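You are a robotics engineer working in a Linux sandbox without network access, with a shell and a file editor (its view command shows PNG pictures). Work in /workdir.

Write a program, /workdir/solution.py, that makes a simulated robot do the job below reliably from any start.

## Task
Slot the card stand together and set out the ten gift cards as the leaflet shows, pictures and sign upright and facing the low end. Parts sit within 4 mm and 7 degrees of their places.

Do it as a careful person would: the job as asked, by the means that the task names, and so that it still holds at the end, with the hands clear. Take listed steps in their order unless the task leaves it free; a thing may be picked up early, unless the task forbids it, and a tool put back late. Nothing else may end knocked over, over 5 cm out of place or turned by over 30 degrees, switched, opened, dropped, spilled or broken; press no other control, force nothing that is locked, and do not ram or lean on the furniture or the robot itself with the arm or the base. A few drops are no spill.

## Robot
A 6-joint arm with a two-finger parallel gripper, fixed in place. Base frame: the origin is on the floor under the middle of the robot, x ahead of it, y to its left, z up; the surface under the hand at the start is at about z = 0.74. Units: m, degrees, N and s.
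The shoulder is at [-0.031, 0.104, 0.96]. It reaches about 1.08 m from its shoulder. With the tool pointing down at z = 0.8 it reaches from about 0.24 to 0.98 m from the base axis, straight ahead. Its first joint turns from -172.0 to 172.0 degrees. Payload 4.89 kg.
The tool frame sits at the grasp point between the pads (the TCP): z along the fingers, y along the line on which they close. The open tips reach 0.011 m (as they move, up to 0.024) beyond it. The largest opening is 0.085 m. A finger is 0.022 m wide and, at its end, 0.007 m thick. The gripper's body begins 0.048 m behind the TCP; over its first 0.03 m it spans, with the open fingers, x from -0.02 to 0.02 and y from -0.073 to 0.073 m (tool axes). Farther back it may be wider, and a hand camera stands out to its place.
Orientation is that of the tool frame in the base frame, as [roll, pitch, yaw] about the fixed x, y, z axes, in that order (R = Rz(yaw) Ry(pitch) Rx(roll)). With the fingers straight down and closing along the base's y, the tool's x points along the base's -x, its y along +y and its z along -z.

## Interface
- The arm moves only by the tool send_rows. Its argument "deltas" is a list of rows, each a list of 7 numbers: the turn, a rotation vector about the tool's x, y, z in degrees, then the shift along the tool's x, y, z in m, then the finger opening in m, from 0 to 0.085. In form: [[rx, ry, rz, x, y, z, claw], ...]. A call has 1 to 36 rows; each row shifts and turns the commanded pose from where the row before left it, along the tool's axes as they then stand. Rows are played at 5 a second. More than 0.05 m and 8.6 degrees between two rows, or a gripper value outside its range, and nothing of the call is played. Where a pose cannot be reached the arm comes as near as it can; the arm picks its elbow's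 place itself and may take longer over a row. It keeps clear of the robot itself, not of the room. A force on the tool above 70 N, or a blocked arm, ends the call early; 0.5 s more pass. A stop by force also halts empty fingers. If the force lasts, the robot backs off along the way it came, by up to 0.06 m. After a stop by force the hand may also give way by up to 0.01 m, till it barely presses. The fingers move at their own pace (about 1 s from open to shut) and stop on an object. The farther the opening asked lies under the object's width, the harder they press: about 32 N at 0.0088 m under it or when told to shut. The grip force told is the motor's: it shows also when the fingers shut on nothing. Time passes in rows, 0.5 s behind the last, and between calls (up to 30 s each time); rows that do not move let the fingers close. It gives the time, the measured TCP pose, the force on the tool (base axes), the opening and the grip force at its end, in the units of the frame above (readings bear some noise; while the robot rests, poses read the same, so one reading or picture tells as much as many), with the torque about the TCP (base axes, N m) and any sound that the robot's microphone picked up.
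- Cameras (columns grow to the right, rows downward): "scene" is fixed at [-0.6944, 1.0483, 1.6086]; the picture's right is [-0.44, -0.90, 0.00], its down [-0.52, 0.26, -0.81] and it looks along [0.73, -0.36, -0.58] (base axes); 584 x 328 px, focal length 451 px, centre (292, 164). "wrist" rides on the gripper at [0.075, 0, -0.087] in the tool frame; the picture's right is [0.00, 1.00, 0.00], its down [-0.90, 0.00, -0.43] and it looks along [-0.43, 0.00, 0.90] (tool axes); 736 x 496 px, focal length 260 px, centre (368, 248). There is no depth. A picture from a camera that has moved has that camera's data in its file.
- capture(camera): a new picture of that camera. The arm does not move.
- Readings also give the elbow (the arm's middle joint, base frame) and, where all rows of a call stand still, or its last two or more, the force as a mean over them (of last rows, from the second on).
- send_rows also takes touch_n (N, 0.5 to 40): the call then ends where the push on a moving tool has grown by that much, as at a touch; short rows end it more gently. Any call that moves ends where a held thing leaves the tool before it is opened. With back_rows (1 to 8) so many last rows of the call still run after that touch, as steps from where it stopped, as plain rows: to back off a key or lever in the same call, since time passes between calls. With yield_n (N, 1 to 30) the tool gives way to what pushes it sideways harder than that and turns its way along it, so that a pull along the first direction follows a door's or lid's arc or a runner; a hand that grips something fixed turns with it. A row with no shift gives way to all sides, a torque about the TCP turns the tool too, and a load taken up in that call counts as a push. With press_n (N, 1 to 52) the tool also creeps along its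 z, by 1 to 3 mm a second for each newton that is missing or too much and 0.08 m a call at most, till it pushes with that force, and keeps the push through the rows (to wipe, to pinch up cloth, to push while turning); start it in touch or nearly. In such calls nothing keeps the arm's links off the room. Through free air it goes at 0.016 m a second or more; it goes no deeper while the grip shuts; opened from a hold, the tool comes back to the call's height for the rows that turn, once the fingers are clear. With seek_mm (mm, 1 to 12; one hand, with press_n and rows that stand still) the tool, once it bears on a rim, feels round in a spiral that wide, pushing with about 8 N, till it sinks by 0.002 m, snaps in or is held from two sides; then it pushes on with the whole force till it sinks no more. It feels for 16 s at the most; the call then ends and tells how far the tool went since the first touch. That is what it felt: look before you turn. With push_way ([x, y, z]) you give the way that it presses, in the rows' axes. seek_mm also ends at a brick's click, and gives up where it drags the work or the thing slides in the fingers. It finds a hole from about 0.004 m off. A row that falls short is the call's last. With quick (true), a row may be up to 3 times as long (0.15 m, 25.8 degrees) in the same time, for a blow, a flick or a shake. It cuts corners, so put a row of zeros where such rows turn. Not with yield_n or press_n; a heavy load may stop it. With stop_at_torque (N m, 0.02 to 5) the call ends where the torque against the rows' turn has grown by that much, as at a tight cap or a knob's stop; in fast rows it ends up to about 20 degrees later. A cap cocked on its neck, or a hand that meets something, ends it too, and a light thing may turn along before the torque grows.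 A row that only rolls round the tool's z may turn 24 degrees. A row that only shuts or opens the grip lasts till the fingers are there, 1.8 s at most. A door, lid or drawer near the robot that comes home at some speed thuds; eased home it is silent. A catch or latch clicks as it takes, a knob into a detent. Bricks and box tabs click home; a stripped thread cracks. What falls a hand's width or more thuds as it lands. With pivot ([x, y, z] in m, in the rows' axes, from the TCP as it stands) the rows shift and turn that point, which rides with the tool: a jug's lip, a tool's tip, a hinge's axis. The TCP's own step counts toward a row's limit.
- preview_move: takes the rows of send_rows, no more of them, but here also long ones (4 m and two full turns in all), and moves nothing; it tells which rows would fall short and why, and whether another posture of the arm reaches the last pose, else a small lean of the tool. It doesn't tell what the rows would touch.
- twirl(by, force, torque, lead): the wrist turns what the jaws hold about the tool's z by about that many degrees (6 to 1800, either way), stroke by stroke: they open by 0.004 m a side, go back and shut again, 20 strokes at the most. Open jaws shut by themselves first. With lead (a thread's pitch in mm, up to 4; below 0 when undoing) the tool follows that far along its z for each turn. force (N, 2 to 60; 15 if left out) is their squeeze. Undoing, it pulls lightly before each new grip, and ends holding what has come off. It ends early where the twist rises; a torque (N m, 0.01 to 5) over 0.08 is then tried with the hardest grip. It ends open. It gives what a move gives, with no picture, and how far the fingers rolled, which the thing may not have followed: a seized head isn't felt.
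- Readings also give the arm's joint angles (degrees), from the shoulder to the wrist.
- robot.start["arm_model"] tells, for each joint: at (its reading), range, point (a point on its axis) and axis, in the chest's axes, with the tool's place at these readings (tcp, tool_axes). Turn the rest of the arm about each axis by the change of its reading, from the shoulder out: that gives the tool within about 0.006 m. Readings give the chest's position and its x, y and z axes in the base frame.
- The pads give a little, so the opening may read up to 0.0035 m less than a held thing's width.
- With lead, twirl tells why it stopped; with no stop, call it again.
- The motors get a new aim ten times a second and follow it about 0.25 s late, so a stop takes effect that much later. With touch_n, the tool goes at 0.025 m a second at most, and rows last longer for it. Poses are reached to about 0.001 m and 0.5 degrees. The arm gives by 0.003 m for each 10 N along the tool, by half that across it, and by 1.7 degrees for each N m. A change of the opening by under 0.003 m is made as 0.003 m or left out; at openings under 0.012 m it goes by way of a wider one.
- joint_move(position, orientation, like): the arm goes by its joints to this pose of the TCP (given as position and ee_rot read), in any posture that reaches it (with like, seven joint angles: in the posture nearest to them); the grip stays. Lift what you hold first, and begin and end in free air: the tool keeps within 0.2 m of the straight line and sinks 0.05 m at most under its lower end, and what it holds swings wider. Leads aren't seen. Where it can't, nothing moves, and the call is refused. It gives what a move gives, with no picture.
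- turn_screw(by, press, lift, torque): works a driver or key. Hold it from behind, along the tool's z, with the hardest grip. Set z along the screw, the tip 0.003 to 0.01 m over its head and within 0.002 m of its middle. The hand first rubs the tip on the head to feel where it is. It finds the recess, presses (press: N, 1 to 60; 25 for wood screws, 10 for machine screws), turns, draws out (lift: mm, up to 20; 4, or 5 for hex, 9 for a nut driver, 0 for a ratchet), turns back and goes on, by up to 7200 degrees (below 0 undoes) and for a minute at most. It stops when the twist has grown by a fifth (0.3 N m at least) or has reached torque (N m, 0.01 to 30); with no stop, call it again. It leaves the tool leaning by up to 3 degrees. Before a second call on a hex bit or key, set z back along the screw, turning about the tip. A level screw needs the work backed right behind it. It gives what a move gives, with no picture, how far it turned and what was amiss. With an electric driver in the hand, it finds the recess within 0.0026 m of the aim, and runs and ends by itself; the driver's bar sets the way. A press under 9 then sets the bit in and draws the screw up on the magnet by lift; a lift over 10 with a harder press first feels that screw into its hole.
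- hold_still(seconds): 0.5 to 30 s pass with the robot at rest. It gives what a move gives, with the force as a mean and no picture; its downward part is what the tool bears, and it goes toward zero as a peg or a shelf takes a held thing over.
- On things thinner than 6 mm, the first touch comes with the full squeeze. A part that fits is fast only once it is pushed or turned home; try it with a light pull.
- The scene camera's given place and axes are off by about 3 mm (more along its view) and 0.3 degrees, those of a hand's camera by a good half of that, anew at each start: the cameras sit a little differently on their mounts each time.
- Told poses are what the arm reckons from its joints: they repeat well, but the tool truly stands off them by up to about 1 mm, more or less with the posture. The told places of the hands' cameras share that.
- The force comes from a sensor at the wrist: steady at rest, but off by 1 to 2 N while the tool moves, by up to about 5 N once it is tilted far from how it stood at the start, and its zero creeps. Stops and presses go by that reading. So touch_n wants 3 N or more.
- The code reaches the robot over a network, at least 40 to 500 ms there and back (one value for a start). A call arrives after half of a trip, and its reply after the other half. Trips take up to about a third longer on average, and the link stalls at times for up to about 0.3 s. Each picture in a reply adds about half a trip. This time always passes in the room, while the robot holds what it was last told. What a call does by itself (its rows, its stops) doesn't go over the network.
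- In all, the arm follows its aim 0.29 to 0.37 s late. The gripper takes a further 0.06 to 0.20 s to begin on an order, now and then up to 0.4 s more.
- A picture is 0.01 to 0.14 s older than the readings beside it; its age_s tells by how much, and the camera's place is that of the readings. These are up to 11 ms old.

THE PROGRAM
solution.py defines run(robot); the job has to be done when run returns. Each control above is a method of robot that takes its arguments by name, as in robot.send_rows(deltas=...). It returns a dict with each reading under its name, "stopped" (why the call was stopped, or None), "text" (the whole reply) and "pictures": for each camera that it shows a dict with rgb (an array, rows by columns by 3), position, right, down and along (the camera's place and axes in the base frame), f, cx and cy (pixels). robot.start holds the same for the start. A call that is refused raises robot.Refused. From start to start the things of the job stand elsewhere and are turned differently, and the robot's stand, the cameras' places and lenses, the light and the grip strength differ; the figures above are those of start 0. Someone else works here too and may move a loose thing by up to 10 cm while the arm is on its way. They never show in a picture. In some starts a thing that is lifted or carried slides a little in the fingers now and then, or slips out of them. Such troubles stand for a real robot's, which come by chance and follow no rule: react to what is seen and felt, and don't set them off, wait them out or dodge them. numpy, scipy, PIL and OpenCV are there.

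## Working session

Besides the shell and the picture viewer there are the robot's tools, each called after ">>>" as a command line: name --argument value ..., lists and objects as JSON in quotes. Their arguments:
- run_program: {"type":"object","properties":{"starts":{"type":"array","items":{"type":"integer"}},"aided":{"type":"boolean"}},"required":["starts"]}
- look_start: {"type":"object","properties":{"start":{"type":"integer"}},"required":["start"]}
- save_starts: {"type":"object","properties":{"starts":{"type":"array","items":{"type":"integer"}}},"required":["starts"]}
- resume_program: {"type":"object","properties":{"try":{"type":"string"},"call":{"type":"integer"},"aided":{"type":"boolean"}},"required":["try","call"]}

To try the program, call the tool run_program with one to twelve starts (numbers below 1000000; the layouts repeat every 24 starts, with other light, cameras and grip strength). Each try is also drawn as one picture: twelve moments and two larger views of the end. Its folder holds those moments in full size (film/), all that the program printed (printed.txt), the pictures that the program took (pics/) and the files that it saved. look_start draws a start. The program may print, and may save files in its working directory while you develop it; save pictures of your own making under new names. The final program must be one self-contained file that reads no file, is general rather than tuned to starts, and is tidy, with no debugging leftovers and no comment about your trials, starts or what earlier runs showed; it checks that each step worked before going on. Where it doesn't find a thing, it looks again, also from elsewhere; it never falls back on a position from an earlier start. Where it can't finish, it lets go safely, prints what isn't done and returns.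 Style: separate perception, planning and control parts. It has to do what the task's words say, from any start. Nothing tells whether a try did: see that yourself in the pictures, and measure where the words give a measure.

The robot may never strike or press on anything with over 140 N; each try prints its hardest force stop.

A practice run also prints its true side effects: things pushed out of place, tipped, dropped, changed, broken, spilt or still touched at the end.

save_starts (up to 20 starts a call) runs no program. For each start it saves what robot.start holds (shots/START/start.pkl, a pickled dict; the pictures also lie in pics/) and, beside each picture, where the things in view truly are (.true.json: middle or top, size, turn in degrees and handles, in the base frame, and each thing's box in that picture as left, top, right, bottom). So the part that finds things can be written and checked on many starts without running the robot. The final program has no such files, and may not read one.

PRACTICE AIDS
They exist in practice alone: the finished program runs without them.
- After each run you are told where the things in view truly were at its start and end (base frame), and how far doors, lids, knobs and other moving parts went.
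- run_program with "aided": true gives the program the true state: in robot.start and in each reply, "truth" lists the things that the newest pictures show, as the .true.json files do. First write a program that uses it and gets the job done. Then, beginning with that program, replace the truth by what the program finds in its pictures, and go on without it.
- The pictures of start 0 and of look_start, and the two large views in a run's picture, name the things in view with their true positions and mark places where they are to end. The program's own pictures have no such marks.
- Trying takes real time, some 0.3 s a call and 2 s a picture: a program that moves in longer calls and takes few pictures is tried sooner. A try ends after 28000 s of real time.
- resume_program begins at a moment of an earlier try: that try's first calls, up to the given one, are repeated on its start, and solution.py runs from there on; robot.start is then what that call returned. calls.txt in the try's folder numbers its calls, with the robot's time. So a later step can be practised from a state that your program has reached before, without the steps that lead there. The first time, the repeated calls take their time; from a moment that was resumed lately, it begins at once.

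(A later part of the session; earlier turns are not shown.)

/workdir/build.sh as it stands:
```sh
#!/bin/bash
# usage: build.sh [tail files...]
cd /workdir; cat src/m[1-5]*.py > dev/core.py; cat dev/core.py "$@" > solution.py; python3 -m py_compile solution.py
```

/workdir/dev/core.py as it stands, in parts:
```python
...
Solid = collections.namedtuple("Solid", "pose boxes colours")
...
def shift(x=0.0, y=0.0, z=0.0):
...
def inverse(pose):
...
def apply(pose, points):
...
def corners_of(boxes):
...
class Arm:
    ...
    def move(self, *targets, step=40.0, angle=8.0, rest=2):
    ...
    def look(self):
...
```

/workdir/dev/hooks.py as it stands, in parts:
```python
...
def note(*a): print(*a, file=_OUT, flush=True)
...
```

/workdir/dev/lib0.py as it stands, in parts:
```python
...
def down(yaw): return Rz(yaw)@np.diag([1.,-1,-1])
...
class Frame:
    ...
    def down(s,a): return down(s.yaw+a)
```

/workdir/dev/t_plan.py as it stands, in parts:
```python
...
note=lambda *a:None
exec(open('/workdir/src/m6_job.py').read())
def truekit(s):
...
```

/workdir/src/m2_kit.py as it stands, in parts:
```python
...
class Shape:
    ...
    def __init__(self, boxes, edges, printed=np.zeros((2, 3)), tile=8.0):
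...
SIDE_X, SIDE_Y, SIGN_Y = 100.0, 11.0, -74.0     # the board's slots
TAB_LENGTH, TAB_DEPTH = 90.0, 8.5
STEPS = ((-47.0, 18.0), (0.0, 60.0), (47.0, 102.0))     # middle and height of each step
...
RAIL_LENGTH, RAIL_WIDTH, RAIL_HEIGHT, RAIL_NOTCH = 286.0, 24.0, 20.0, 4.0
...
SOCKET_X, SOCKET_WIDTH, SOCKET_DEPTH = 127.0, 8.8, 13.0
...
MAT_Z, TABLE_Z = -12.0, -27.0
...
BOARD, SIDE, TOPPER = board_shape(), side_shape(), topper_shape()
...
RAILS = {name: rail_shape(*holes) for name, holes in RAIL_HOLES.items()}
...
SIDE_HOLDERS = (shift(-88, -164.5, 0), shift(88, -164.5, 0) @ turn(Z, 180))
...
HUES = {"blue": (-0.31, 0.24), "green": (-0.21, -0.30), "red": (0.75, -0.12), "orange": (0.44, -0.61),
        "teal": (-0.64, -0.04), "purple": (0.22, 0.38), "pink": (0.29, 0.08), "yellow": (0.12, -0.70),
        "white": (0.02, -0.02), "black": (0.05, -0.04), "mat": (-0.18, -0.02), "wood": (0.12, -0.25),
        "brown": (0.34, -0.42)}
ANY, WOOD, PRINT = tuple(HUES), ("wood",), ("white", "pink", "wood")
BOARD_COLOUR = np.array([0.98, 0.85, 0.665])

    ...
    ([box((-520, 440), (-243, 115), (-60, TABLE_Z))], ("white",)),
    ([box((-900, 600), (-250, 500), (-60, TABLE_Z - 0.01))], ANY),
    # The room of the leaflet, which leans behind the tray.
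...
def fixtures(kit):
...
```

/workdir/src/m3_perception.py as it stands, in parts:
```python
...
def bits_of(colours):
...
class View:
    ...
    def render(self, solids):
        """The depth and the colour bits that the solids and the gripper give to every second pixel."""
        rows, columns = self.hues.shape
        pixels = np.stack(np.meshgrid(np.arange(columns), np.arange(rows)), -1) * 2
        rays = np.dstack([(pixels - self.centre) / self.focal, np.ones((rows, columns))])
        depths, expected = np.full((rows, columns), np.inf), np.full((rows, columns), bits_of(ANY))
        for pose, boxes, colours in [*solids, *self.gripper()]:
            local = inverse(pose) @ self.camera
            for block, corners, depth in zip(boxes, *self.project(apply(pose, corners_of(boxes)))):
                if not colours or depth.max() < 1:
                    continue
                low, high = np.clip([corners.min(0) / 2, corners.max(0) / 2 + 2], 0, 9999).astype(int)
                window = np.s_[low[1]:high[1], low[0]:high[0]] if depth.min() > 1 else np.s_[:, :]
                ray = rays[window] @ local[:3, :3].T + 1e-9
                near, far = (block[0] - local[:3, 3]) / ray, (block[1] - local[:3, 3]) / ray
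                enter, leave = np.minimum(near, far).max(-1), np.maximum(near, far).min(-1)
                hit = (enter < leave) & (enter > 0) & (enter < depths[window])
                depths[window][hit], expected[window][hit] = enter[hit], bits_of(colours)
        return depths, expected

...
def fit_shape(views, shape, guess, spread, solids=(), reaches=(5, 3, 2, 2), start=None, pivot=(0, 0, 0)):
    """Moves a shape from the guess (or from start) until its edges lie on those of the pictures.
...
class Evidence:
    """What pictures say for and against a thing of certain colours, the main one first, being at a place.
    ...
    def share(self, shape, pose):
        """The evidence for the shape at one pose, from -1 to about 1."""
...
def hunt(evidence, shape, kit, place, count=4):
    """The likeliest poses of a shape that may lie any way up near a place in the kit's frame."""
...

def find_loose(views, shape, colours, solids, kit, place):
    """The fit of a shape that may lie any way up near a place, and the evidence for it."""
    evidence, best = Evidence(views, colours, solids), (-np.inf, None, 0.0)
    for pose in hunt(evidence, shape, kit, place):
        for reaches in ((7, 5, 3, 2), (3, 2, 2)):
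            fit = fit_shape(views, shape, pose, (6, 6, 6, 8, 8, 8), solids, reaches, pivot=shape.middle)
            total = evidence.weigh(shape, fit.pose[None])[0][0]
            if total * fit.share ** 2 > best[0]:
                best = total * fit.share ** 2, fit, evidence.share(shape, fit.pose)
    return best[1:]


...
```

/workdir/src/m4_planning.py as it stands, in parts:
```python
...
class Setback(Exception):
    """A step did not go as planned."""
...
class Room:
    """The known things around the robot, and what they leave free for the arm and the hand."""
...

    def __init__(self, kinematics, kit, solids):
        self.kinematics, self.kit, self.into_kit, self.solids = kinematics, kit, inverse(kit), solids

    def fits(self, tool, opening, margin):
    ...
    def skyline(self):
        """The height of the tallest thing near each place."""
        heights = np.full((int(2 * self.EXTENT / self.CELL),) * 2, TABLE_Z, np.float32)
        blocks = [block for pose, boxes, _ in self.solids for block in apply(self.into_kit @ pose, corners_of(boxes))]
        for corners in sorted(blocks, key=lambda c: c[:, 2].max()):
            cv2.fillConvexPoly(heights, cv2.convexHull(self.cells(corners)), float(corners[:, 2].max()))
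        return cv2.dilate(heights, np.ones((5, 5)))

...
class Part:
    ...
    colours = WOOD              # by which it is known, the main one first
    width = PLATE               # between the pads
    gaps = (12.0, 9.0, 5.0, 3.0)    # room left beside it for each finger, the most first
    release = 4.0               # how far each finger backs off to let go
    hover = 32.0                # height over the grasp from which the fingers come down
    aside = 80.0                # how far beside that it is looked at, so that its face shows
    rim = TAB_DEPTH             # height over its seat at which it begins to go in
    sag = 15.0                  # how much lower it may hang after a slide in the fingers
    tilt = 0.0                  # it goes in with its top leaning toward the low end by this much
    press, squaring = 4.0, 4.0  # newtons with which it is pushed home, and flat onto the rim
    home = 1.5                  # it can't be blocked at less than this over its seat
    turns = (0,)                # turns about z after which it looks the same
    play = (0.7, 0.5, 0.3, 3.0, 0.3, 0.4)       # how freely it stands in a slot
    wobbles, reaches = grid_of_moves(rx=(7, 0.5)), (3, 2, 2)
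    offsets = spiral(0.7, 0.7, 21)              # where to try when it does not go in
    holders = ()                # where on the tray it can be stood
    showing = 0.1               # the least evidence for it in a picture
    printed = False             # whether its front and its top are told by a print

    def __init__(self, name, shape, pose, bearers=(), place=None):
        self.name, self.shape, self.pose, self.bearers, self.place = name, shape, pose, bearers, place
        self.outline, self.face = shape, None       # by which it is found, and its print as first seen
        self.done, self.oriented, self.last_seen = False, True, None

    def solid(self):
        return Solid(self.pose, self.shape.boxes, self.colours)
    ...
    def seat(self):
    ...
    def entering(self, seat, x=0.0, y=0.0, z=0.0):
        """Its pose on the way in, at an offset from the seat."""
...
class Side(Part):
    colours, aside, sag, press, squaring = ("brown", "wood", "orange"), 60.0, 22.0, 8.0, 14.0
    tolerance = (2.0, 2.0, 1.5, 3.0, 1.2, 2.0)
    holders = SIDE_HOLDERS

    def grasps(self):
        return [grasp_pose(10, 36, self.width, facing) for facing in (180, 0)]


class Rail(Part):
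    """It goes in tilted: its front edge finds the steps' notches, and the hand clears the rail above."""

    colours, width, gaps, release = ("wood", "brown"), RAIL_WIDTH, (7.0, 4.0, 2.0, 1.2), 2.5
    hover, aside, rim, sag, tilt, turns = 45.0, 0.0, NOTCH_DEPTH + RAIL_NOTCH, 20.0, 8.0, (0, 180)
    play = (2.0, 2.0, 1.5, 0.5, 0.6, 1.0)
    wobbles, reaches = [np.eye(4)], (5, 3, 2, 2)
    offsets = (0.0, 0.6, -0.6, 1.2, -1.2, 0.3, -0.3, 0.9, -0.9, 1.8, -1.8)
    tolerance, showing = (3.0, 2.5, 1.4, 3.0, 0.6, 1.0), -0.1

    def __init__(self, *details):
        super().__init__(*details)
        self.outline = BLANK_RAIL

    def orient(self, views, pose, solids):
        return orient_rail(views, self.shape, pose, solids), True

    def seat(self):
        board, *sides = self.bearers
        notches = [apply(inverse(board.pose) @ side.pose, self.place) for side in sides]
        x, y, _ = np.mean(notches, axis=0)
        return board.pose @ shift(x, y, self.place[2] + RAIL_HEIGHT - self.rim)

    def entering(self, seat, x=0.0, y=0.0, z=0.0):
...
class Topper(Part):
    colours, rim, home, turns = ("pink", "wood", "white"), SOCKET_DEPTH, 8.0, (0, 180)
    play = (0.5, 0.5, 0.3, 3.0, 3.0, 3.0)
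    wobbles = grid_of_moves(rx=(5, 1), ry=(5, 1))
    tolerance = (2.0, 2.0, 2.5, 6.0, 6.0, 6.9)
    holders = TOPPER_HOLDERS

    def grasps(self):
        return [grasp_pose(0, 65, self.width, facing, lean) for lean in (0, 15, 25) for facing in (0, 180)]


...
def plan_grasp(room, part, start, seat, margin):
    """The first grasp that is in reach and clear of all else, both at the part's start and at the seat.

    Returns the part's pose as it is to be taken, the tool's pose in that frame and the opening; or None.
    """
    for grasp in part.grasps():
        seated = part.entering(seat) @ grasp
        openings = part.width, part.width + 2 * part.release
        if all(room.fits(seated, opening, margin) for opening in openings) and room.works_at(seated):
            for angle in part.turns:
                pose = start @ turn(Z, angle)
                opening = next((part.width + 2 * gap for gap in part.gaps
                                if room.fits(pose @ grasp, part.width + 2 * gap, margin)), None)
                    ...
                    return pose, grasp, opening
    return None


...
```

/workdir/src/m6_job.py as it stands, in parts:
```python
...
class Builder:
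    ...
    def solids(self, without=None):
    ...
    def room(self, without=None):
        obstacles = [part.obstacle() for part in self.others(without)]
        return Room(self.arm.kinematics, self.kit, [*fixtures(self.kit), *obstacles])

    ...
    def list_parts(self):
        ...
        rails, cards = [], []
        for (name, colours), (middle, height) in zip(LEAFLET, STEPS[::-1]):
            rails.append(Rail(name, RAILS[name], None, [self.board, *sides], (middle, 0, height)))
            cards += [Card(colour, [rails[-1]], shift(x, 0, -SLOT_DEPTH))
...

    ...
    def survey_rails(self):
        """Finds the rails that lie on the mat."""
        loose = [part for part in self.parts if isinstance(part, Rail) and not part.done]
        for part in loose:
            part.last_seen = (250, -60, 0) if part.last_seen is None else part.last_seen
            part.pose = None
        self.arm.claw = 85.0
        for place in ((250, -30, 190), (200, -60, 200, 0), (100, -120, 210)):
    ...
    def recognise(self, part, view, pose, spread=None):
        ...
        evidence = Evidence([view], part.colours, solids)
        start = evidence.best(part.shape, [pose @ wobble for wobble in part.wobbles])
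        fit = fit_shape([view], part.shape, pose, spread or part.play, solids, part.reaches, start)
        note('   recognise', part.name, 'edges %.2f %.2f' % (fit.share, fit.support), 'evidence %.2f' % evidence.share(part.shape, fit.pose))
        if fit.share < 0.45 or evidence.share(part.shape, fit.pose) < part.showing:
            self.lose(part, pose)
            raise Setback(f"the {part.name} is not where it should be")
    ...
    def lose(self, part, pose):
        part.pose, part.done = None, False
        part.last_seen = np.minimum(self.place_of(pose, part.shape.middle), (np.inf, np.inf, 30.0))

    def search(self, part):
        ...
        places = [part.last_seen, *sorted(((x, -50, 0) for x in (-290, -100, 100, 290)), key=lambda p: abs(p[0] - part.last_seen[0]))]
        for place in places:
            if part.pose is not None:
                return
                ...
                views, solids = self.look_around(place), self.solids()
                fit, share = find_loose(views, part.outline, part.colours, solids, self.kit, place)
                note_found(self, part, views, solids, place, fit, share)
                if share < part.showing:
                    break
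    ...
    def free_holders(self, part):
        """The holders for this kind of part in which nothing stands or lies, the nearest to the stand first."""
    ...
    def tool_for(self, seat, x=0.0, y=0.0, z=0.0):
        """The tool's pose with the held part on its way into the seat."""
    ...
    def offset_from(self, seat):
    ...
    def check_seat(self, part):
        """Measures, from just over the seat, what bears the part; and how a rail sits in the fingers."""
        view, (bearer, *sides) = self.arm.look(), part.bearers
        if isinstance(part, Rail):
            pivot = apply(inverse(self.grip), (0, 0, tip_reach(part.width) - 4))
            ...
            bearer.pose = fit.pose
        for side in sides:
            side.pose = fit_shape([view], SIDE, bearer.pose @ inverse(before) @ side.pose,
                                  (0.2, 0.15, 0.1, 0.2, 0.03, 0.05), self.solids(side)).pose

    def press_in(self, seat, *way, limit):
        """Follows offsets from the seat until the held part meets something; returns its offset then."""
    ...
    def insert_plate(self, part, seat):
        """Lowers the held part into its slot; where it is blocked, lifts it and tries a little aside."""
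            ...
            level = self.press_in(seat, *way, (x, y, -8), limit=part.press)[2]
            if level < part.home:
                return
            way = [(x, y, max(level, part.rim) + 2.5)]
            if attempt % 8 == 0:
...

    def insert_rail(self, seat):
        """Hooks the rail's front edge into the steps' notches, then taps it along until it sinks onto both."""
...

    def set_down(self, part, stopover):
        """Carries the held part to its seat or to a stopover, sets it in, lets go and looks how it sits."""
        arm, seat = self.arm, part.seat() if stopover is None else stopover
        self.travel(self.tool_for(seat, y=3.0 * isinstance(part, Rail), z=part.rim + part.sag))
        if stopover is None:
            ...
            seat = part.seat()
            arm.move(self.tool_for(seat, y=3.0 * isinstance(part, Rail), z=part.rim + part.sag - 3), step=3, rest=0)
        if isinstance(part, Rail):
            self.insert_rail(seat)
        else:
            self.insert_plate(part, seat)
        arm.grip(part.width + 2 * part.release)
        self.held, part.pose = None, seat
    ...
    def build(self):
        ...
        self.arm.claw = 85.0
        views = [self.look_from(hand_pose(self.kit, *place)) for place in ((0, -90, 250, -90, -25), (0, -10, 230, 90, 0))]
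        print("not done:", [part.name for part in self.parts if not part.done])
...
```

View /workdir/view/a.png

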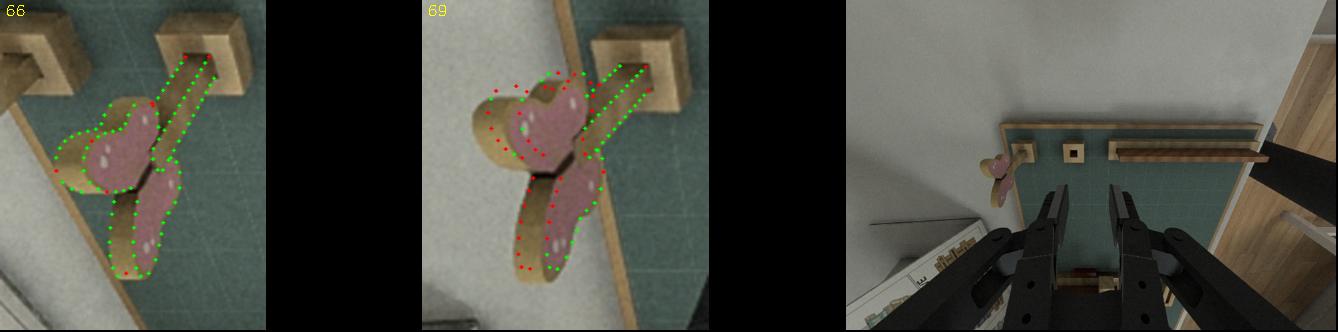

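```bash
cd /workdir && cp -r src src_v2 && python3 - <<'E'
import re
def sub(f,a,b,n=1):
    s=open(f).read(); assert s.count(a)>=1,(f,a); open(f,'w').write(s.replace(a,b) if n==0 else s.replace(a,b,n))
k='src/m2_kit.py'
sub(k,'''ANY, WOOD, PRINT = tuple(HUES), ("wood",), ("white", "pink", "wood")''','''ANY, WOOD, PRINT = tuple(HUES), ("wood",), ("white", "pink", "wood")
BACKGROUND = ("white", "black", "wood", "brown", "mat")''')
sub(k,'''(-60, TABLE_Z - 0.01))], ANY),''','''(-60, TABLE_Z - 0.01))], BACKGROUND),''')
sub(k,'''TAB_LENGTH, TAB_DEPTH = 90.0, 8.5''','''SLACK = 0.6                         # between a wooden part and each wall of its slot
TAB_LENGTH, TAB_DEPTH = 90.0, 8.5''')
p='src/m3_perception.py'
sub(p,'np.full((rows, columns), bits_of(ANY))','np.full((rows, columns), bits_of(BACKGROUND))')
q='src/m4_planning.py'
sub(q,'''    def __init__(self, kinematics, kit, solids):
        self.kinematics, self.kit, self.into_kit, self.solids = kinematics, kit, inverse(kit), solids
''','''    def __init__(self, kinematics, kit, solids, suspected):
        self.kinematics, self.kit, self.into_kit = kinematics, kit, inverse(kit)
        self.solids, self.suspected = solids, suspected     # paths also avoid where lost parts may be
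''')
sub(q,'''        blocks = [block for pose, boxes, _ in self.solids for block in apply(self.into_kit @ pose, corners_of(boxes))]''',
'''        blocks = [block for pose, boxes, _ in [*self.solids, *self.suspected]
                  for block in apply(self.into_kit @ pose, corners_of(boxes))]''')
sub(q,'''        self.done, self.oriented, self.last_seen = False, True, None
''','''        self.done, self.oriented = False, True
        self.last_seen, self.suspected = None, []   # once lost: where to look, and poses that it may have
''')
sub(q,'''    tolerance = (2.0, 2.0, 1.5, 3.0, 1.2, 2.0)
    holders = SIDE_HOLDERS
''','''    tolerance, wobbles = (2.5, 2.5, 1.5, 4.0, 1.2, 2.0), [np.eye(4)]
    holders = SIDE_HOLDERS
''')
sub(q,'''        board, *sides = self.bearers
        notches = [apply(inverse(board.pose) @ side.pose, self.place) for side in sides]
        x, y, _ = np.mean(notches, axis=0)
        return board.pose @ shift(x, y, self.place[2] + RAIL_HEIGHT - self.rim)
''','''        return self.bearers[0].pose @ self.place
''')
sub(q,'''    offsets = (0.0, 0.6, -0.6, 1.2, -1.2, 0.3, -0.3, 0.9, -0.9, 1.8, -1.8)
    tolerance, showing = (3.0, 2.5, 1.4, 3.0, 0.6, 1.0), -0.1''','''    offsets = (0.0, 0.7, -0.7, 1.4, -1.4, 0.35, -0.35, 1.05, -1.05, 2.1, -2.1)
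    tolerance = (3.0, 2.8, 1.9, 3.0, 0.65, 1.0)''')
sub(q,'''("pink", "wood", "white"), SOCKET_DEPTH''','''("pink", "wood", "brown"), SOCKET_DEPTH''')
sub(q,'''    showing = 0.1               # the least evidence for it in a picture
''','')
j='src/m6_job.py'
sub(j,'''        return Room(self.arm.kinematics, self.kit, [*fixtures(self.kit), *obstacles])''',
'''        suspected = [Solid(pose, part.shape.boxes, ()) for part in self.parts if part.pose is None for pose in part.suspected]
        return Room(self.arm.kinematics, self.kit, [*fixtures(self.kit), *obstacles], suspected)''')
sub(j,'''            rails.append(Rail(name, RAILS[name], None, [self.board, *sides], (middle, 0, height)))''',
'''            place = shift(SLACK, SIDE_Y + middle - SLACK, height + RAIL_HEIGHT - Rail.rim)
            rails.append(Rail(name, RAILS[name], None, [self.board, *sides], place))''')
sub(j,'''        start = evidence.best(part.shape, [pose @ wobble for wobble in part.wobbles])
        fit = fit_shape([view], part.shape, pose, spread or part.play, solids, part.reaches, start)
''','''        starts = pose, evidence.best(part.shape, [pose @ wobble for wobble in part.wobbles])
        fit = max((fit_shape([view], part.shape, pose, spread or part.play, solids, part.reaches, start)
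                   for start in starts), key=lambda fit: fit.share)
''')
sub(j,'''        if fit.share < 0.45 or evidence.share(part.shape, fit.pose) < part.showing:
            self.lose(part, pose)''','''        if fit.share < 0.4 or fit.share + evidence.share(part.shape, fit.pose) < 0.65:
            self.lose(part, pose)''')
sub(j,'''        part.pose, part.done = None, False
''','''        part.pose, part.done = None, False
        part.suspected = [pose, part.seat(), *(holder for holder in self.free_holders(part))]
''')
sub(j,'''find_loose(views, part.outline, part.colours, solids, self.kit, place)''','''find_loose(views, part.outline, part.colours, solids, self.kit, place, part.suspected)''')
sub(j,'if share < part.showing:','if share < 0.05:')
sub(p,'''def find_loose(views, shape, colours, solids, kit, place):
    """The fit of a shape that may lie any way up near a place, and the evidence for it."""
    evidence, best = Evidence(views, colours, solids), (-np.inf, None, 0.0)
    for pose in hunt(evidence, shape, kit, place):''','''def find_loose(views, shape, colours, solids, kit, place, guesses):
    """The fit of a shape that may lie any way up near a place, and the evidence for it."""
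    evidence, best = Evidence(views, colours, solids), (-np.inf, None, 0.0)
    for pose in [evidence.best(shape, guesses), *hunt(evidence, shape, kit, place)]:''')
sub(j,'''            part.last_seen = (250, -60, 0) if part.last_seen is None else part.last_seen
            part.pose = None
''','''            if part.last_seen is None or part.pose is not None:
                self.lose(part, self.kit @ shift(250, -60) if part.pose is None else part.pose)
''')
sub(j,'''        loose = [part for part in self.parts if isinstance(part, Rail) and not part.done]
''','''        loose = [part for part in self.parts if isinstance(part, Rail) and not part.done]
''')
sub(j,'''        view, (bearer, *sides) = self.arm.look(), part.bearers
''','''        view, bearer = self.arm.look(), part.bearers[0]
''')
sub(j,'''        for side in sides:
            side.pose = fit_shape([view], SIDE, bearer.pose @ inverse(before) @ side.pose,
                                  (0.2, 0.15, 0.1, 0.2, 0.03, 0.05), self.solids(side)).pose
''','')
sub(j,'''            if level < part.home:
                return
            way = [(x, y, max''','''            if level < -6.5:
                raise Setback(f"the {part.name} found nothing to stand on")
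            if level < part.home:
                return level
            way = [(x, y, max''')
s=open(j).read()
a=s.index('    def insert_rail'); b=s.index('    def set_down')
s=s[:a]+'''    def insert_rail(self, part, seat):
        """Taps the tilted rail along the steps until its notches take both sides, then draws it forward and down."""
        blocked = level = self.press_in(seat, (4.5, part.setback, -3), limit=7)[2]
        x = 4.5
        for offset in part.offsets:
            height = level + 2.0 if part.bearers[1].free else blocked + 2.5
            x, _, level = self.press_in(seat, (x, part.setback, height), (offset, part.setback, height),
                                        (offset, part.setback, -7), limit=7)
            if level < blocked - 3.1:
                break
        else:
            raise Setback(f"the {part.name} does not take the sides")
        hooked = level
        for y in (-0.6, -1.3, -2.0):
            level = self.press_in(seat, (x, part.setback, hooked + 1.0), (x, y, hooked + 1.0), (x, y, -7), limit=7)[2]
            if level < max(hooked - 1.5, 1.2):
                return

'''+s[b:]
s=s.replace('''            height = level + 2.0 if part.bearers[1].free else blocked + 2.5
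''','''            height = blocked + 2.0
''')
s=s.replace('y=3.0 * isinstance(part, Rail), z=part.rim + part.sag))','y=part.setback, z=part.rim + part.sag))').replace('y=3.0 * isinstance(part, Rail), z=part.rim + part.sag - 3)','y=part.setback, z=part.rim + part.sag - 3)')
s=s.replace('''            self.insert_rail(seat)
        else:
            self.insert_plate(part, seat)
''','''            self.insert_rail(part, seat)
        else:
            level = self.insert_plate(part, seat)
            if isinstance(part, Side):
                # In the same corner of their slots the sides stand as far apart as the rails' notches.
                arm.move(self.tool_for(seat, -SLACK - 0.8, -SLACK - 0.8, level + 0.3), step=1.0)
                note('   cornered', self.offset_from(seat), seat[:3, :3].T @ arm.force)
''')
open(j,'w').write(s)
sub(q,'''    tilt = 0.0                  # it goes in with its top leaning toward the low end by this much
''','''    tilt = 0.0                  # it goes in with its top leaning toward the low end by this much
    setback = 0.0               # and first comes down this far behind its seat
''')
sub(q,'''    play = (2.0, 2.0, 1.5, 0.5, 0.6, 1.0)
''','''    setback, play = 2.2, (2.0, 2.0, 1.5, 0.5, 0.6, 1.0)
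''')
sub(q,'''        seated = part.entering(seat) @ grasp
''','''        seated = part.entering(seat, y=part.setback / 2) @ grasp
''')
sub(j,'(0, -10, 230, 90, 0))]','(0, -10, 260, -90, 0))]')
E
./build.sh src/m6_job.py dev/hooks.py && cd dev && python3 t_plan.py 3 | tail -30
```

```text
3 1.9 lef:10,36,f180,l-0,o30 rig:10,36,f180,l-0,o30 soc:0,-12,f0,l-0,o38 fou:0,-7,f0,l-0,o38 thr:0,-7,f0,l-0,o38 red:0,71,f0,l15,o30 bla:0,71,f0,l-0,o30 whi:0,71,f0,l-0,o30 blu:0,77,f0,l-0,o30 pur:0,77,f0,l-0,o30 ora:0,71,f180,l15,o30 RELAY[-235.  -59.] tea:0,77,f0,l-0,o30 pin:0,71,f0,l15,o30 RELAY[-235.  -59.] gre:0,77,f0,l-0,o30 yel:0,71,f0,l35,o30 RELAY[-235. -121.] lef:0,65,f0,l15,o30 rig:0,65,f0,l-0,o30 sig:74,24,f180,l55,o30
   views [np.int64(1), np.int64(1), np.int64(1), np.int64(1), np.int64(1), np.int64(0)] [3, 7, 7, 6, 8]
```

```bash
cd /workdir && python3 - <<'E'
def sub(f,a,b,n=1):
    s=open(f).read(); assert s.count(a)>=1,(f,a); open(f,'w').write(s.replace(a,b) if n==0 else s.replace(a,b,n))
j='src/m6_job.py'
sub(j,'''        part.suspected = [pose, part.seat(), *(holder for holder in self.free_holders(part))]
''','''        part.suspected = [pose, *self.free_holders(part), *([part.seat()] if part.bearers[0].pose is not None else [])]
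''')
sub(j,'height = blocked + 2.0','height = blocked + 3.0')
sub(j,'        for place in places:\n','        for place in places[:2]:\n')
E
cat > dev/sub.py <<'E'
def sub(f,a,b,n=1):
    f={'1':'m1_geometry','2':'m2_kit','3':'m3_perception','4':'m4_planning','5':'m5_control','6':'m6_job'}.get(str(f),f)
    f=f if '/' in f else f'/workdir/src/{f}.py'
    s=open(f).read(); assert s.count(a)>=1,(f,a); assert n==0 or s.count(a)==1,('many',f,a); open(f,'w').write(s.replace(a,b))
def between(f,a,b,new):
    f={'1':'m1_geometry','2':'m2_kit','3':'m3_perception','4':'m4_planning','5':'m5_control','6':'m6_job'}.get(str(f),f)
    f=f if '/' in f else f'/workdir/src/{f}.py'
    s=open(f).read(); i=s.index(a); k=s.index(b,i) if b else len(s); open(f,'w').write(s[:i]+new+s[k:])
E
./build.sh src/m6_job.py dev/hooks.py
```

```text
(no output)
```

>>> run_program --starts '[0,1,2,4,5,6,8,9]' --aided true

```text
start 0: the program ran to its end; ended at 849 s after 311 calls; force stops 0; side effects: none; picture: runs/019_start0/film.png
truly, at the start (base frame, m): stepped side middle [0.15, 0.6, 0.814], turned -135.0 degrees; stepped side middle [0.274, 0.475, 0.814], turned 45.0 degrees; three slot rail middle [0.467, 0.431, 0.765], turned 45.0 degrees; four slot rail middle [0.507, 0.391, 0.765], turned 45.0 degrees; socket rail middle [0.428, 0.47, 0.765], turned 45.0 degrees; pink gift card middle [0.095, 0.894, 0.802], turned -45.0 degrees; green gift card middle [0.078, 0.736, 0.802], turned -45.0 degrees; yellow gift card middle [0.139, 0.938, 0.802], turned -45.0 degrees; blue gift card middle [0.034, 0.692, 0.802], turned -45.0 degrees; purple gift card middle [0.051, 0.85, 0.802], turned -45.0 degrees; orange gift card middle [0.21, 0.867, 0.802], turned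 -45.0 degrees; teal gift card middle [-0.036, 0.763, 0.802], turned -45.0 degrees; red gift card middle [0.166, 0.823, 0.802], turned -45.0 degrees; black gift card middle [0.007, 0.806, 0.802], turned -45.0 degrees; white gift card middle [0.122, 0.78, 0.802], turned -45.0 degrees; stand sign middle [0.504, 0.306, 0.775], turned -135.0 degrees
truly, at the end (base frame, m): stepped side middle [0.266, 0.731, 0.814], turned -45.0 degrees; stepped side middle [0.407, 0.59, 0.814], turned -45.0 degrees; three slot rail middle [0.303, 0.628, 0.785], turned 135.0 degrees; four slot rail middle [0.531, 0.402, 0.765], turned 49.0 degrees; socket rail middle [0.37, 0.693, 0.869], turned 135.0 degrees; pink gift card middle [0.256, 0.677, 0.826], turned -45.0 degrees; green gift card middle [0.305, 0.628, 0.826], turned -45.0 degrees; yellow gift card middle [0.353, 0.58, 0.826], turned -45.0 degrees; blue gift card middle [0.035, 0.693, 0.802], turned -45.0 degrees; purple gift card middle [0.052, 0.851, 0.802], turned -45.0 degrees; orange gift card middle [0.211, 0.868, 0.802], turned -45.0 degrees; teal gift card middle [-0.035, 0.764, 0.802], turned -45.0 degrees; red gift card middle [0.323, 0.743, 0.91], turned -45.0 degrees; black gift card middle [0.372, 0.694, 0.91], turned -45.0 degrees; white gift card middle [0.42, 0.646, 0.91], turned -45.0 degrees; stand sign middle [0.506, 0.309, 0.779], turned -135.0 degrees
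four slot rail: it slipped out of the fingers
black card: the black card is not where it should be
black card: the black card was not found
yellow card: it slipped out of the fingers
sign: it slipped out of the fingers
sign: the sign was not found
not done: ['four slot rail', 'black card', 'blue card', 'purple card', 'orange card', 'teal card', 'sign']
calls 311 views 88 real 987

start 1: the program ran to its end; ended at 1128 s after 479 calls; force stops 0; side effects: none; picture: runs/019_start1/film.png
truly, at the start (base frame, m): stepped side middle [0.221, 0.6, 0.814], turned -135.0 degrees; stepped side middle [0.345, 0.475, 0.814], turned 45.0 degrees; three slot rail middle [0.538, 0.431, 0.765], turned 45.0 degrees; four slot rail middle [0.578, 0.391, 0.765], turned 45.0 degrees; socket rail middle [0.499, 0.47, 0.765], turned 45.0 degrees; pink gift card middle [0.166, 0.894, 0.802], turned -45.0 degrees; green gift card middle [0.149, 0.736, 0.802], turned -45.0 degrees; yellow gift card middle [0.21, 0.938, 0.802], turned -45.0 degrees; blue gift card middle [0.105, 0.692, 0.802], turned -45.0 degrees; purple gift card middle [0.122, 0.85, 0.802], turned -45.0 degrees; orange gift card middle [0.28, 0.867, 0.802], turned -45.0 degrees; teal gift card middle [0.034, 0.763, 0.802], turned -45.0 degrees; red gift card middle [0.237, 0.823, 0.802], turned -45.0 degrees; black gift card middle [0.078, 0.806, 0.802], turned -45.0 degrees; white gift card middle [0.193, 0.78, 0.802], turned -45.0 degrees; stand sign middle [0.575, 0.306, 0.775], turned -135.0 degrees
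truly, at the end (base frame, m): stepped side middle [0.336, 0.731, 0.814], turned -45.0 degrees; stepped side middle [0.478, 0.59, 0.814], turned -45.0 degrees; three slot rail middle [0.374, 0.627, 0.785], turned -45.0 degrees; four slot rail middle [0.407, 0.66, 0.827], turned -44.0 degrees; socket rail middle [0.44, 0.693, 0.869], turned 135.0 degrees; pink gift card middle [0.326, 0.676, 0.826], turned -44.0 degrees; green gift card middle [0.375, 0.628, 0.826], turned -45.0 degrees; yellow gift card middle [0.425, 0.579, 0.826], turned -45.0 degrees; blue gift card middle [0.336, 0.734, 0.868], turned -44.0 degrees; purple gift card middle [0.383, 0.686, 0.868], turned -44.0 degrees; orange gift card middle [0.433, 0.638, 0.868], turned -44.0 degrees; teal gift card middle [0.482, 0.59, 0.868], turned -44.0 degrees; red gift card middle [0.392, 0.744, 0.911], turned -45.0 degrees; black gift card middle [0.442, 0.696, 0.919], turned -44.0 degrees; white gift card middle [0.49, 0.644, 0.91], turned -45.0 degrees; stand sign middle [0.347, 0.6, 0.775], turned -45.0 degrees
black card: the black card does not go in
black card: the black card was not found
pink card: it slipped out of the fingers
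green card: it slipped out of the fingers
not done: ['black card']
calls 479 views 105 real 1474

start 2: the program ran to its end; ended at 1014 s after 425 calls; force stops 0; side effects: none; picture: runs/019_start2/film.png
truly, at the start (base frame, m): stepped side middle [0.185, 0.564, 0.814], turned -135.0 degrees; stepped side middle [0.31, 0.44, 0.814], turned 45.0 degrees; three slot rail middle [0.503, 0.395, 0.765], turned 45.0 degrees; four slot rail middle [0.542, 0.356, 0.765], turned 45.0 degrees; socket rail middle [0.463, 0.435, 0.765], turned 45.0 degrees; pink gift card middle [0.131, 0.859, 0.802], turned -45.0 degrees; green gift card middle [0.114, 0.7, 0.802], turned -45.0 degrees; yellow gift card middle [0.174, 0.903, 0.802], turned -45.0 degrees; blue gift card middle [0.07, 0.656, 0.802], turned -45.0 degrees; purple gift card middle [0.087, 0.815, 0.802], turned -45.0 degrees; orange gift card middle [0.245, 0.832, 0.802], turned -45.0 degrees; teal gift card middle [-0.001, 0.727, 0.802], turned -45.0 degrees; red gift card middle [0.201, 0.788, 0.802], turned -45.0 degrees; black gift card middle [0.043, 0.771, 0.802], turned -45.0 degrees; white gift card middle [0.157, 0.744, 0.802], turned -45.0 degrees; stand sign middle [0.54, 0.271, 0.775], turned -135.0 degrees
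truly, at the end (base frame, m): stepped side middle [0.3, 0.695, 0.814], turned -45.0 degrees; stepped side middle [0.442, 0.554, 0.814], turned -45.0 degrees; three slot rail middle [0.338, 0.591, 0.785], turned -45.0 degrees; four slot rail middle [0.371, 0.625, 0.827], turned -45.0 degrees; socket rail middle [0.404, 0.657, 0.869], turned 135.0 degrees; pink gift card middle [0.291, 0.641, 0.826], turned -45.0 degrees; green gift card middle [0.189, 0.7, 0.767], turned -45.0 degrees; yellow gift card middle [0.387, 0.542, 0.826], turned -45.0 degrees; blue gift card middle [0.299, 0.698, 0.868], turned -45.0 degrees; purple gift card middle [0.348, 0.651, 0.868], turned -45.0 degrees; orange gift card middle [0.398, 0.602, 0.868], turned -45.0 degrees; teal gift card middle [0.446, 0.554, 0.868], turned -45.0 degrees; red gift card middle [0.356, 0.707, 0.91], turned -45.0 degrees; black gift card middle [0.407, 0.659, 0.91], turned -45.0 degrees; white gift card middle [0.455, 0.61, 0.91], turned -45.0 degrees; stand sign middle [0.311, 0.565, 0.775], turned -45.0 degrees
red card: it slipped out of the fingers
green card: it slipped out of the fingers
sign: the sign has moved
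sign: the sign has moved
not done: ['orange card', 'green card']
calls 425 views 97 real 1269

start 4: the program ran to its end; ended at 954 s after 409 calls; force stops 0; side effects: none; picture: runs/019_start4/film.png
truly, at the start (base frame, m): stepped side middle [0.53, 0.418, 0.814], turned -180.0 degrees; stepped side middle [0.53, 0.242, 0.814], turned 0.0 degrees; three slot rail middle [0.635, 0.074, 0.765], turned 0.0 degrees; four slot rail middle [0.698, 0.022, 0.765], turned -175.0 degrees; socket rail middle [0.635, 0.13, 0.765], turned 0.0 degrees; pink gift card middle [0.699, 0.665, 0.802], turned -90.0 degrees; green gift card middle [0.575, 0.565, 0.802], turned -90.0 degrees; yellow gift card middle [0.761, 0.665, 0.802], turned -90.0 degrees; blue gift card middle [0.513, 0.565, 0.802], turned -90.0 degrees; purple gift card middle [0.637, 0.665, 0.802], turned -90.0 degrees; orange gift card middle [0.761, 0.565, 0.802], turned -90.0 degrees; teal gift card middle [0.513, 0.665, 0.802], turned -90.0 degrees; red gift card middle [0.699, 0.565, 0.802], turned -90.0 degrees; black gift card middle [0.575, 0.665, 0.802], turned -90.0 degrees; white gift card middle [0.637, 0.565, 0.802], turned -90.0 degrees; stand sign middle [0.573, -0.04, 0.775], turned -180.0 degrees
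truly, at the end (base frame, m): stepped side middle [0.703, 0.429, 0.814], turned -90.0 degrees; stepped side middle [0.704, 0.229, 0.814], turned -90.0 degrees; three slot rail middle [0.656, 0.329, 0.785], turned 90.0 degrees; four slot rail middle [0.703, 0.33, 0.827], turned -90.0 degrees; socket rail middle [0.75, 0.33, 0.869], turned 90.0 degrees; pink gift card middle [0.658, 0.398, 0.826], turned -90.0 degrees; green gift card middle [0.656, 0.33, 0.826], turned -90.0 degrees; yellow gift card middle [0.656, 0.26, 0.826], turned -90.0 degrees; blue gift card middle [0.705, 0.433, 0.868], turned -90.0 degrees; purple gift card middle [0.706, 0.364, 0.868], turned -90.0 degrees; orange gift card middle [0.705, 0.295, 0.868], turned -90.0 degrees; teal gift card middle [0.705, 0.226, 0.868], turned -90.0 degrees; red gift card middle [0.752, 0.398, 0.91], turned -90.0 degrees; black gift card middle [0.753, 0.33, 0.91], turned -90.0 degrees; white gift card middle [0.753, 0.26, 0.91], turned -90.0 degrees; stand sign middle [0.619, 0.33, 0.775], turned -90.0 degrees
black card: the black card is not where it should be
not done: []
calls 409 views 90 real 1263

start 5: the program ran to its end; ended at 1026 s after 505 calls; force stops 0; side effects: none; picture: runs/019_start5/film.png
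truly, at the start (base frame, m): stepped side middle [0.115, 0.635, 0.814], turned -135.0 degrees; stepped side middle [0.239, 0.511, 0.814], turned 45.0 degrees; three slot rail middle [0.432, 0.466, 0.765], turned 45.0 degrees; four slot rail middle [0.472, 0.426, 0.765], turned 45.0 degrees; socket rail middle [0.392, 0.506, 0.765], turned 45.0 degrees; pink gift card middle [0.06, 0.93, 0.802], turned -45.0 degrees; green gift card middle [0.043, 0.771, 0.802], turned -45.0 degrees; yellow gift card middle [0.104, 0.973, 0.802], turned -45.0 degrees; blue gift card middle [-0.001, 0.727, 0.802], turned -45.0 degrees; purple gift card middle [0.016, 0.886, 0.802], turned -45.0 degrees; orange gift card middle [0.174, 0.903, 0.802], turned -45.0 degrees; teal gift card middle [-0.072, 0.798, 0.802], turned -45.0 degrees; red gift card middle [0.131, 0.859, 0.802], turned -45.0 degrees; black gift card middle [-0.028, 0.842, 0.802], turned -45.0 degrees; white gift card middle [0.087, 0.815, 0.802], turned -45.0 degrees; stand sign middle [0.469, 0.342, 0.775], turned -135.0 degrees
truly, at the end (base frame, m): stepped side middle [0.229, 0.766, 0.814], turned -45.0 degrees; stepped side middle [0.371, 0.625, 0.814], turned -45.0 degrees; three slot rail middle [0.267, 0.662, 0.785], turned 135.0 degrees; four slot rail middle [0.3, 0.696, 0.827], turned 135.0 degrees; socket rail middle [0.333, 0.728, 0.869], turned 135.0 degrees; pink gift card middle [0.219, 0.712, 0.826], turned -45.0 degrees; green gift card middle [0.268, 0.663, 0.826], turned -45.0 degrees; yellow gift card middle [0.317, 0.614, 0.826], turned -45.0 degrees; blue gift card middle [0.228, 0.77, 0.868], turned -45.0 degrees; purple gift card middle [0.277, 0.722, 0.868], turned -45.0 degrees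; orange gift card middle [0.326, 0.673, 0.868], turned -45.0 degrees; teal gift card middle [0.375, 0.624, 0.868], turned -45.0 degrees; red gift card middle [0.286, 0.778, 0.91], turned -45.0 degrees; black gift card middle [0.335, 0.73, 0.91], turned -45.0 degrees; white gift card middle [0.384, 0.68, 0.91], turned -45.0 degrees; stand sign middle [0.24, 0.636, 0.775], turned -45.0 degrees
black card: the black card is not where it should be
sign: the sign has moved
sign: the sign has moved
not done: ['orange card']
calls 505 views 109 real 1305

start 6: the program ran to its end; ended at 989 s after 458 calls; force stops 0; side effects: none; picture: runs/019_start6/film.png
truly, at the start (base frame, m): stepped side middle [0.185, 0.564, 0.814], turned -135.0 degrees; stepped side middle [0.31, 0.44, 0.814], turned 45.0 degrees; three slot rail middle [0.503, 0.395, 0.765], turned 45.0 degrees; four slot rail middle [0.542, 0.356, 0.765], turned 45.0 degrees; socket rail middle [0.463, 0.435, 0.765], turned 45.0 degrees; pink gift card middle [0.131, 0.859, 0.802], turned -45.0 degrees; green gift card middle [0.114, 0.7, 0.802], turned -45.0 degrees; yellow gift card middle [0.174, 0.903, 0.802], turned -45.0 degrees; blue gift card middle [0.07, 0.656, 0.802], turned -45.0 degrees; purple gift card middle [0.087, 0.815, 0.802], turned -45.0 degrees; orange gift card middle [0.245, 0.832, 0.802], turned -45.0 degrees; teal gift card middle [-0.001, 0.727, 0.802], turned -45.0 degrees; red gift card middle [0.201, 0.788, 0.802], turned -45.0 degrees; black gift card middle [0.043, 0.771, 0.802], turned -45.0 degrees; white gift card middle [0.157, 0.744, 0.802], turned -45.0 degrees; stand sign middle [0.54, 0.271, 0.775], turned -135.0 degrees
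truly, at the end (base frame, m): stepped side middle [0.301, 0.696, 0.814], turned -45.0 degrees; stepped side middle [0.441, 0.553, 0.814], turned -45.0 degrees; three slot rail middle [0.338, 0.592, 0.785], turned -45.0 degrees; four slot rail middle [0.371, 0.625, 0.827], turned -45.0 degrees; socket rail middle [0.404, 0.657, 0.869], turned 135.0 degrees; pink gift card middle [0.291, 0.642, 0.826], turned -45.0 degrees; green gift card middle [0.339, 0.593, 0.826], turned -46.0 degrees; yellow gift card middle [0.388, 0.544, 0.826], turned -45.0 degrees; blue gift card middle [0.3, 0.7, 0.868], turned -45.0 degrees; purple gift card middle [0.348, 0.651, 0.868], turned -45.0 degrees; orange gift card middle [0.397, 0.602, 0.868], turned -45.0 degrees; teal gift card middle [0.445, 0.552, 0.868], turned -46.0 degrees; red gift card middle [0.357, 0.708, 0.91], turned -45.0 degrees; black gift card middle [0.405, 0.659, 0.91], turned -45.0 degrees; white gift card middle [0.454, 0.61, 0.91], turned -45.0 degrees; stand sign middle [0.31, 0.566, 0.775], turned -45.0 degrees
socket rail: the fingers met something at the socket rail
not done: []
calls 458 views 99 real 1269

start 8: the program ran to its end; ended at 747 s after 310 calls; force stops 0; side effects: none; picture: runs/019_start8/film.png
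truly, at the start (base frame, m): stepped side middle [0.115, 0.635, 0.814], turned -135.0 degrees; stepped side middle [0.239, 0.511, 0.814], turned 45.0 degrees; three slot rail middle [0.432, 0.466, 0.765], turned 45.0 degrees; four slot rail middle [0.472, 0.426, 0.765], turned 45.0 degrees; socket rail middle [0.392, 0.506, 0.765], turned 45.0 degrees; pink gift card middle [0.06, 0.93, 0.802], turned -45.0 degrees; green gift card middle [0.043, 0.771, 0.802], turned -45.0 degrees; yellow gift card middle [0.104, 0.973, 0.802], turned -45.0 degrees; blue gift card middle [-0.001, 0.727, 0.802], turned -45.0 degrees; purple gift card middle [0.016, 0.886, 0.802], turned -45.0 degrees; orange gift card middle [0.174, 0.903, 0.802], turned -45.0 degrees; teal gift card middle [-0.072, 0.798, 0.802], turned -45.0 degrees; red gift card middle [0.131, 0.859, 0.802], turned -45.0 degrees; black gift card middle [-0.028, 0.842, 0.802], turned -45.0 degrees; white gift card middle [0.087, 0.815, 0.802], turned -45.0 degrees; stand sign middle [0.469, 0.342, 0.775], turned -135.0 degrees
truly, at the end (base frame, m): stepped side middle [0.23, 0.766, 0.814], turned -45.0 degrees; stepped side middle [0.371, 0.624, 0.814], turned -45.0 degrees; three slot rail middle [0.285, 0.641, 0.792], turned 135.0 degrees; four slot rail middle [0.3, 0.695, 0.827], turned 135.0 degrees; socket rail middle [0.333, 0.728, 0.869], turned 135.0 degrees; pink gift card middle [0.061, 0.931, 0.802], turned -45.0 degrees; green gift card middle [0.044, 0.772, 0.802], turned -45.0 degrees; yellow gift card middle [0.105, 0.974, 0.802], turned -45.0 degrees; blue gift card middle [0.228, 0.769, 0.868], turned -45.0 degrees; purple gift card middle [0.277, 0.721, 0.868], turned -45.0 degrees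; orange gift card middle [0.08, 0.806, 0.772], turned -48.0 degrees; teal gift card middle [0.375, 0.623, 0.868], turned -45.0 degrees; red gift card middle [0.286, 0.779, 0.91], turned -45.0 degrees; black gift card middle [0.334, 0.729, 0.91], turned -45.0 degrees; white gift card middle [0.383, 0.681, 0.91], turned -45.0 degrees; stand sign middle [0.469, 0.342, 0.775], turned -135.0 degrees
three slot rail: it slipped out of the fingers
white card: it slipped out of the fingers
orange card: the orange card does not go in
not done: ['three slot rail', 'orange card', 'pink card', 'green card', 'yellow card', 'sign']
calls 310 views 70 real 1007

start 9: the program ran to its end; ended at 811 s after 367 calls; force stops 0; side effects: none; picture: runs/019_start9/film.png
truly, at the start (base frame, m): stepped side middle [0.221, 0.529, 0.814], turned -135.0 degrees; stepped side middle [0.345, 0.404, 0.814], turned 45.0 degrees; three slot rail middle [0.538, 0.36, 0.765], turned 45.0 degrees; four slot rail middle [0.578, 0.32, 0.765], turned 45.0 degrees; socket rail middle [0.499, 0.4, 0.765], turned 45.0 degrees; pink gift card middle [0.166, 0.823, 0.802], turned -45.0 degrees; green gift card middle [0.149, 0.665, 0.802], turned -45.0 degrees; yellow gift card middle [0.21, 0.867, 0.802], turned -45.0 degrees; blue gift card middle [0.105, 0.621, 0.802], turned -45.0 degrees; purple gift card middle [0.122, 0.78, 0.802], turned -45.0 degrees; orange gift card middle [0.28, 0.797, 0.802], turned -45.0 degrees; teal gift card middle [0.034, 0.692, 0.802], turned -45.0 degrees; red gift card middle [0.237, 0.753, 0.802], turned -45.0 degrees; black gift card middle [0.078, 0.736, 0.802], turned -45.0 degrees; white gift card middle [0.193, 0.709, 0.802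], turned -45.0 degrees; stand sign middle [0.575, 0.235, 0.775], turned -135.0 degrees
truly, at the end (base frame, m): stepped side middle [0.336, 0.66, 0.814], turned -45.0 degrees; stepped side middle [0.477, 0.518, 0.814], turned -45.0 degrees; three slot rail middle [0.373, 0.555, 0.785], turned -45.0 degrees; four slot rail middle [0.406, 0.589, 0.827], turned -45.0 degrees; socket rail middle [0.44, 0.622, 0.869], turned -45.0 degrees; pink gift card middle [0.326, 0.606, 0.826], turned -45.0 degrees; green gift card middle [0.375, 0.557, 0.826], turned -45.0 degrees; yellow gift card middle [0.422, 0.507, 0.826], turned -45.0 degrees; blue gift card middle [0.335, 0.664, 0.868], turned -45.0 degrees; purple gift card middle [0.384, 0.615, 0.868], turned -45.0 degrees; orange gift card middle [0.433, 0.566, 0.868], turned -45.0 degrees; teal gift card middle [0.481, 0.518, 0.868], turned -45.0 degrees; red gift card middle [0.393, 0.671, 0.91], turned -45.0 degrees; black gift card middle [0.441, 0.624, 0.91], turned -45.0 degrees; white gift card middle [0.491, 0.574, 0.91], turned -45.0 degrees; stand sign middle [0.347, 0.53, 0.775], turned -45.0 degrees
black card: the black card is not where it should be
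black card: the black card was not found
sign: the sign has moved
not done: ['black card']
calls 367 views 87 real 1099
```

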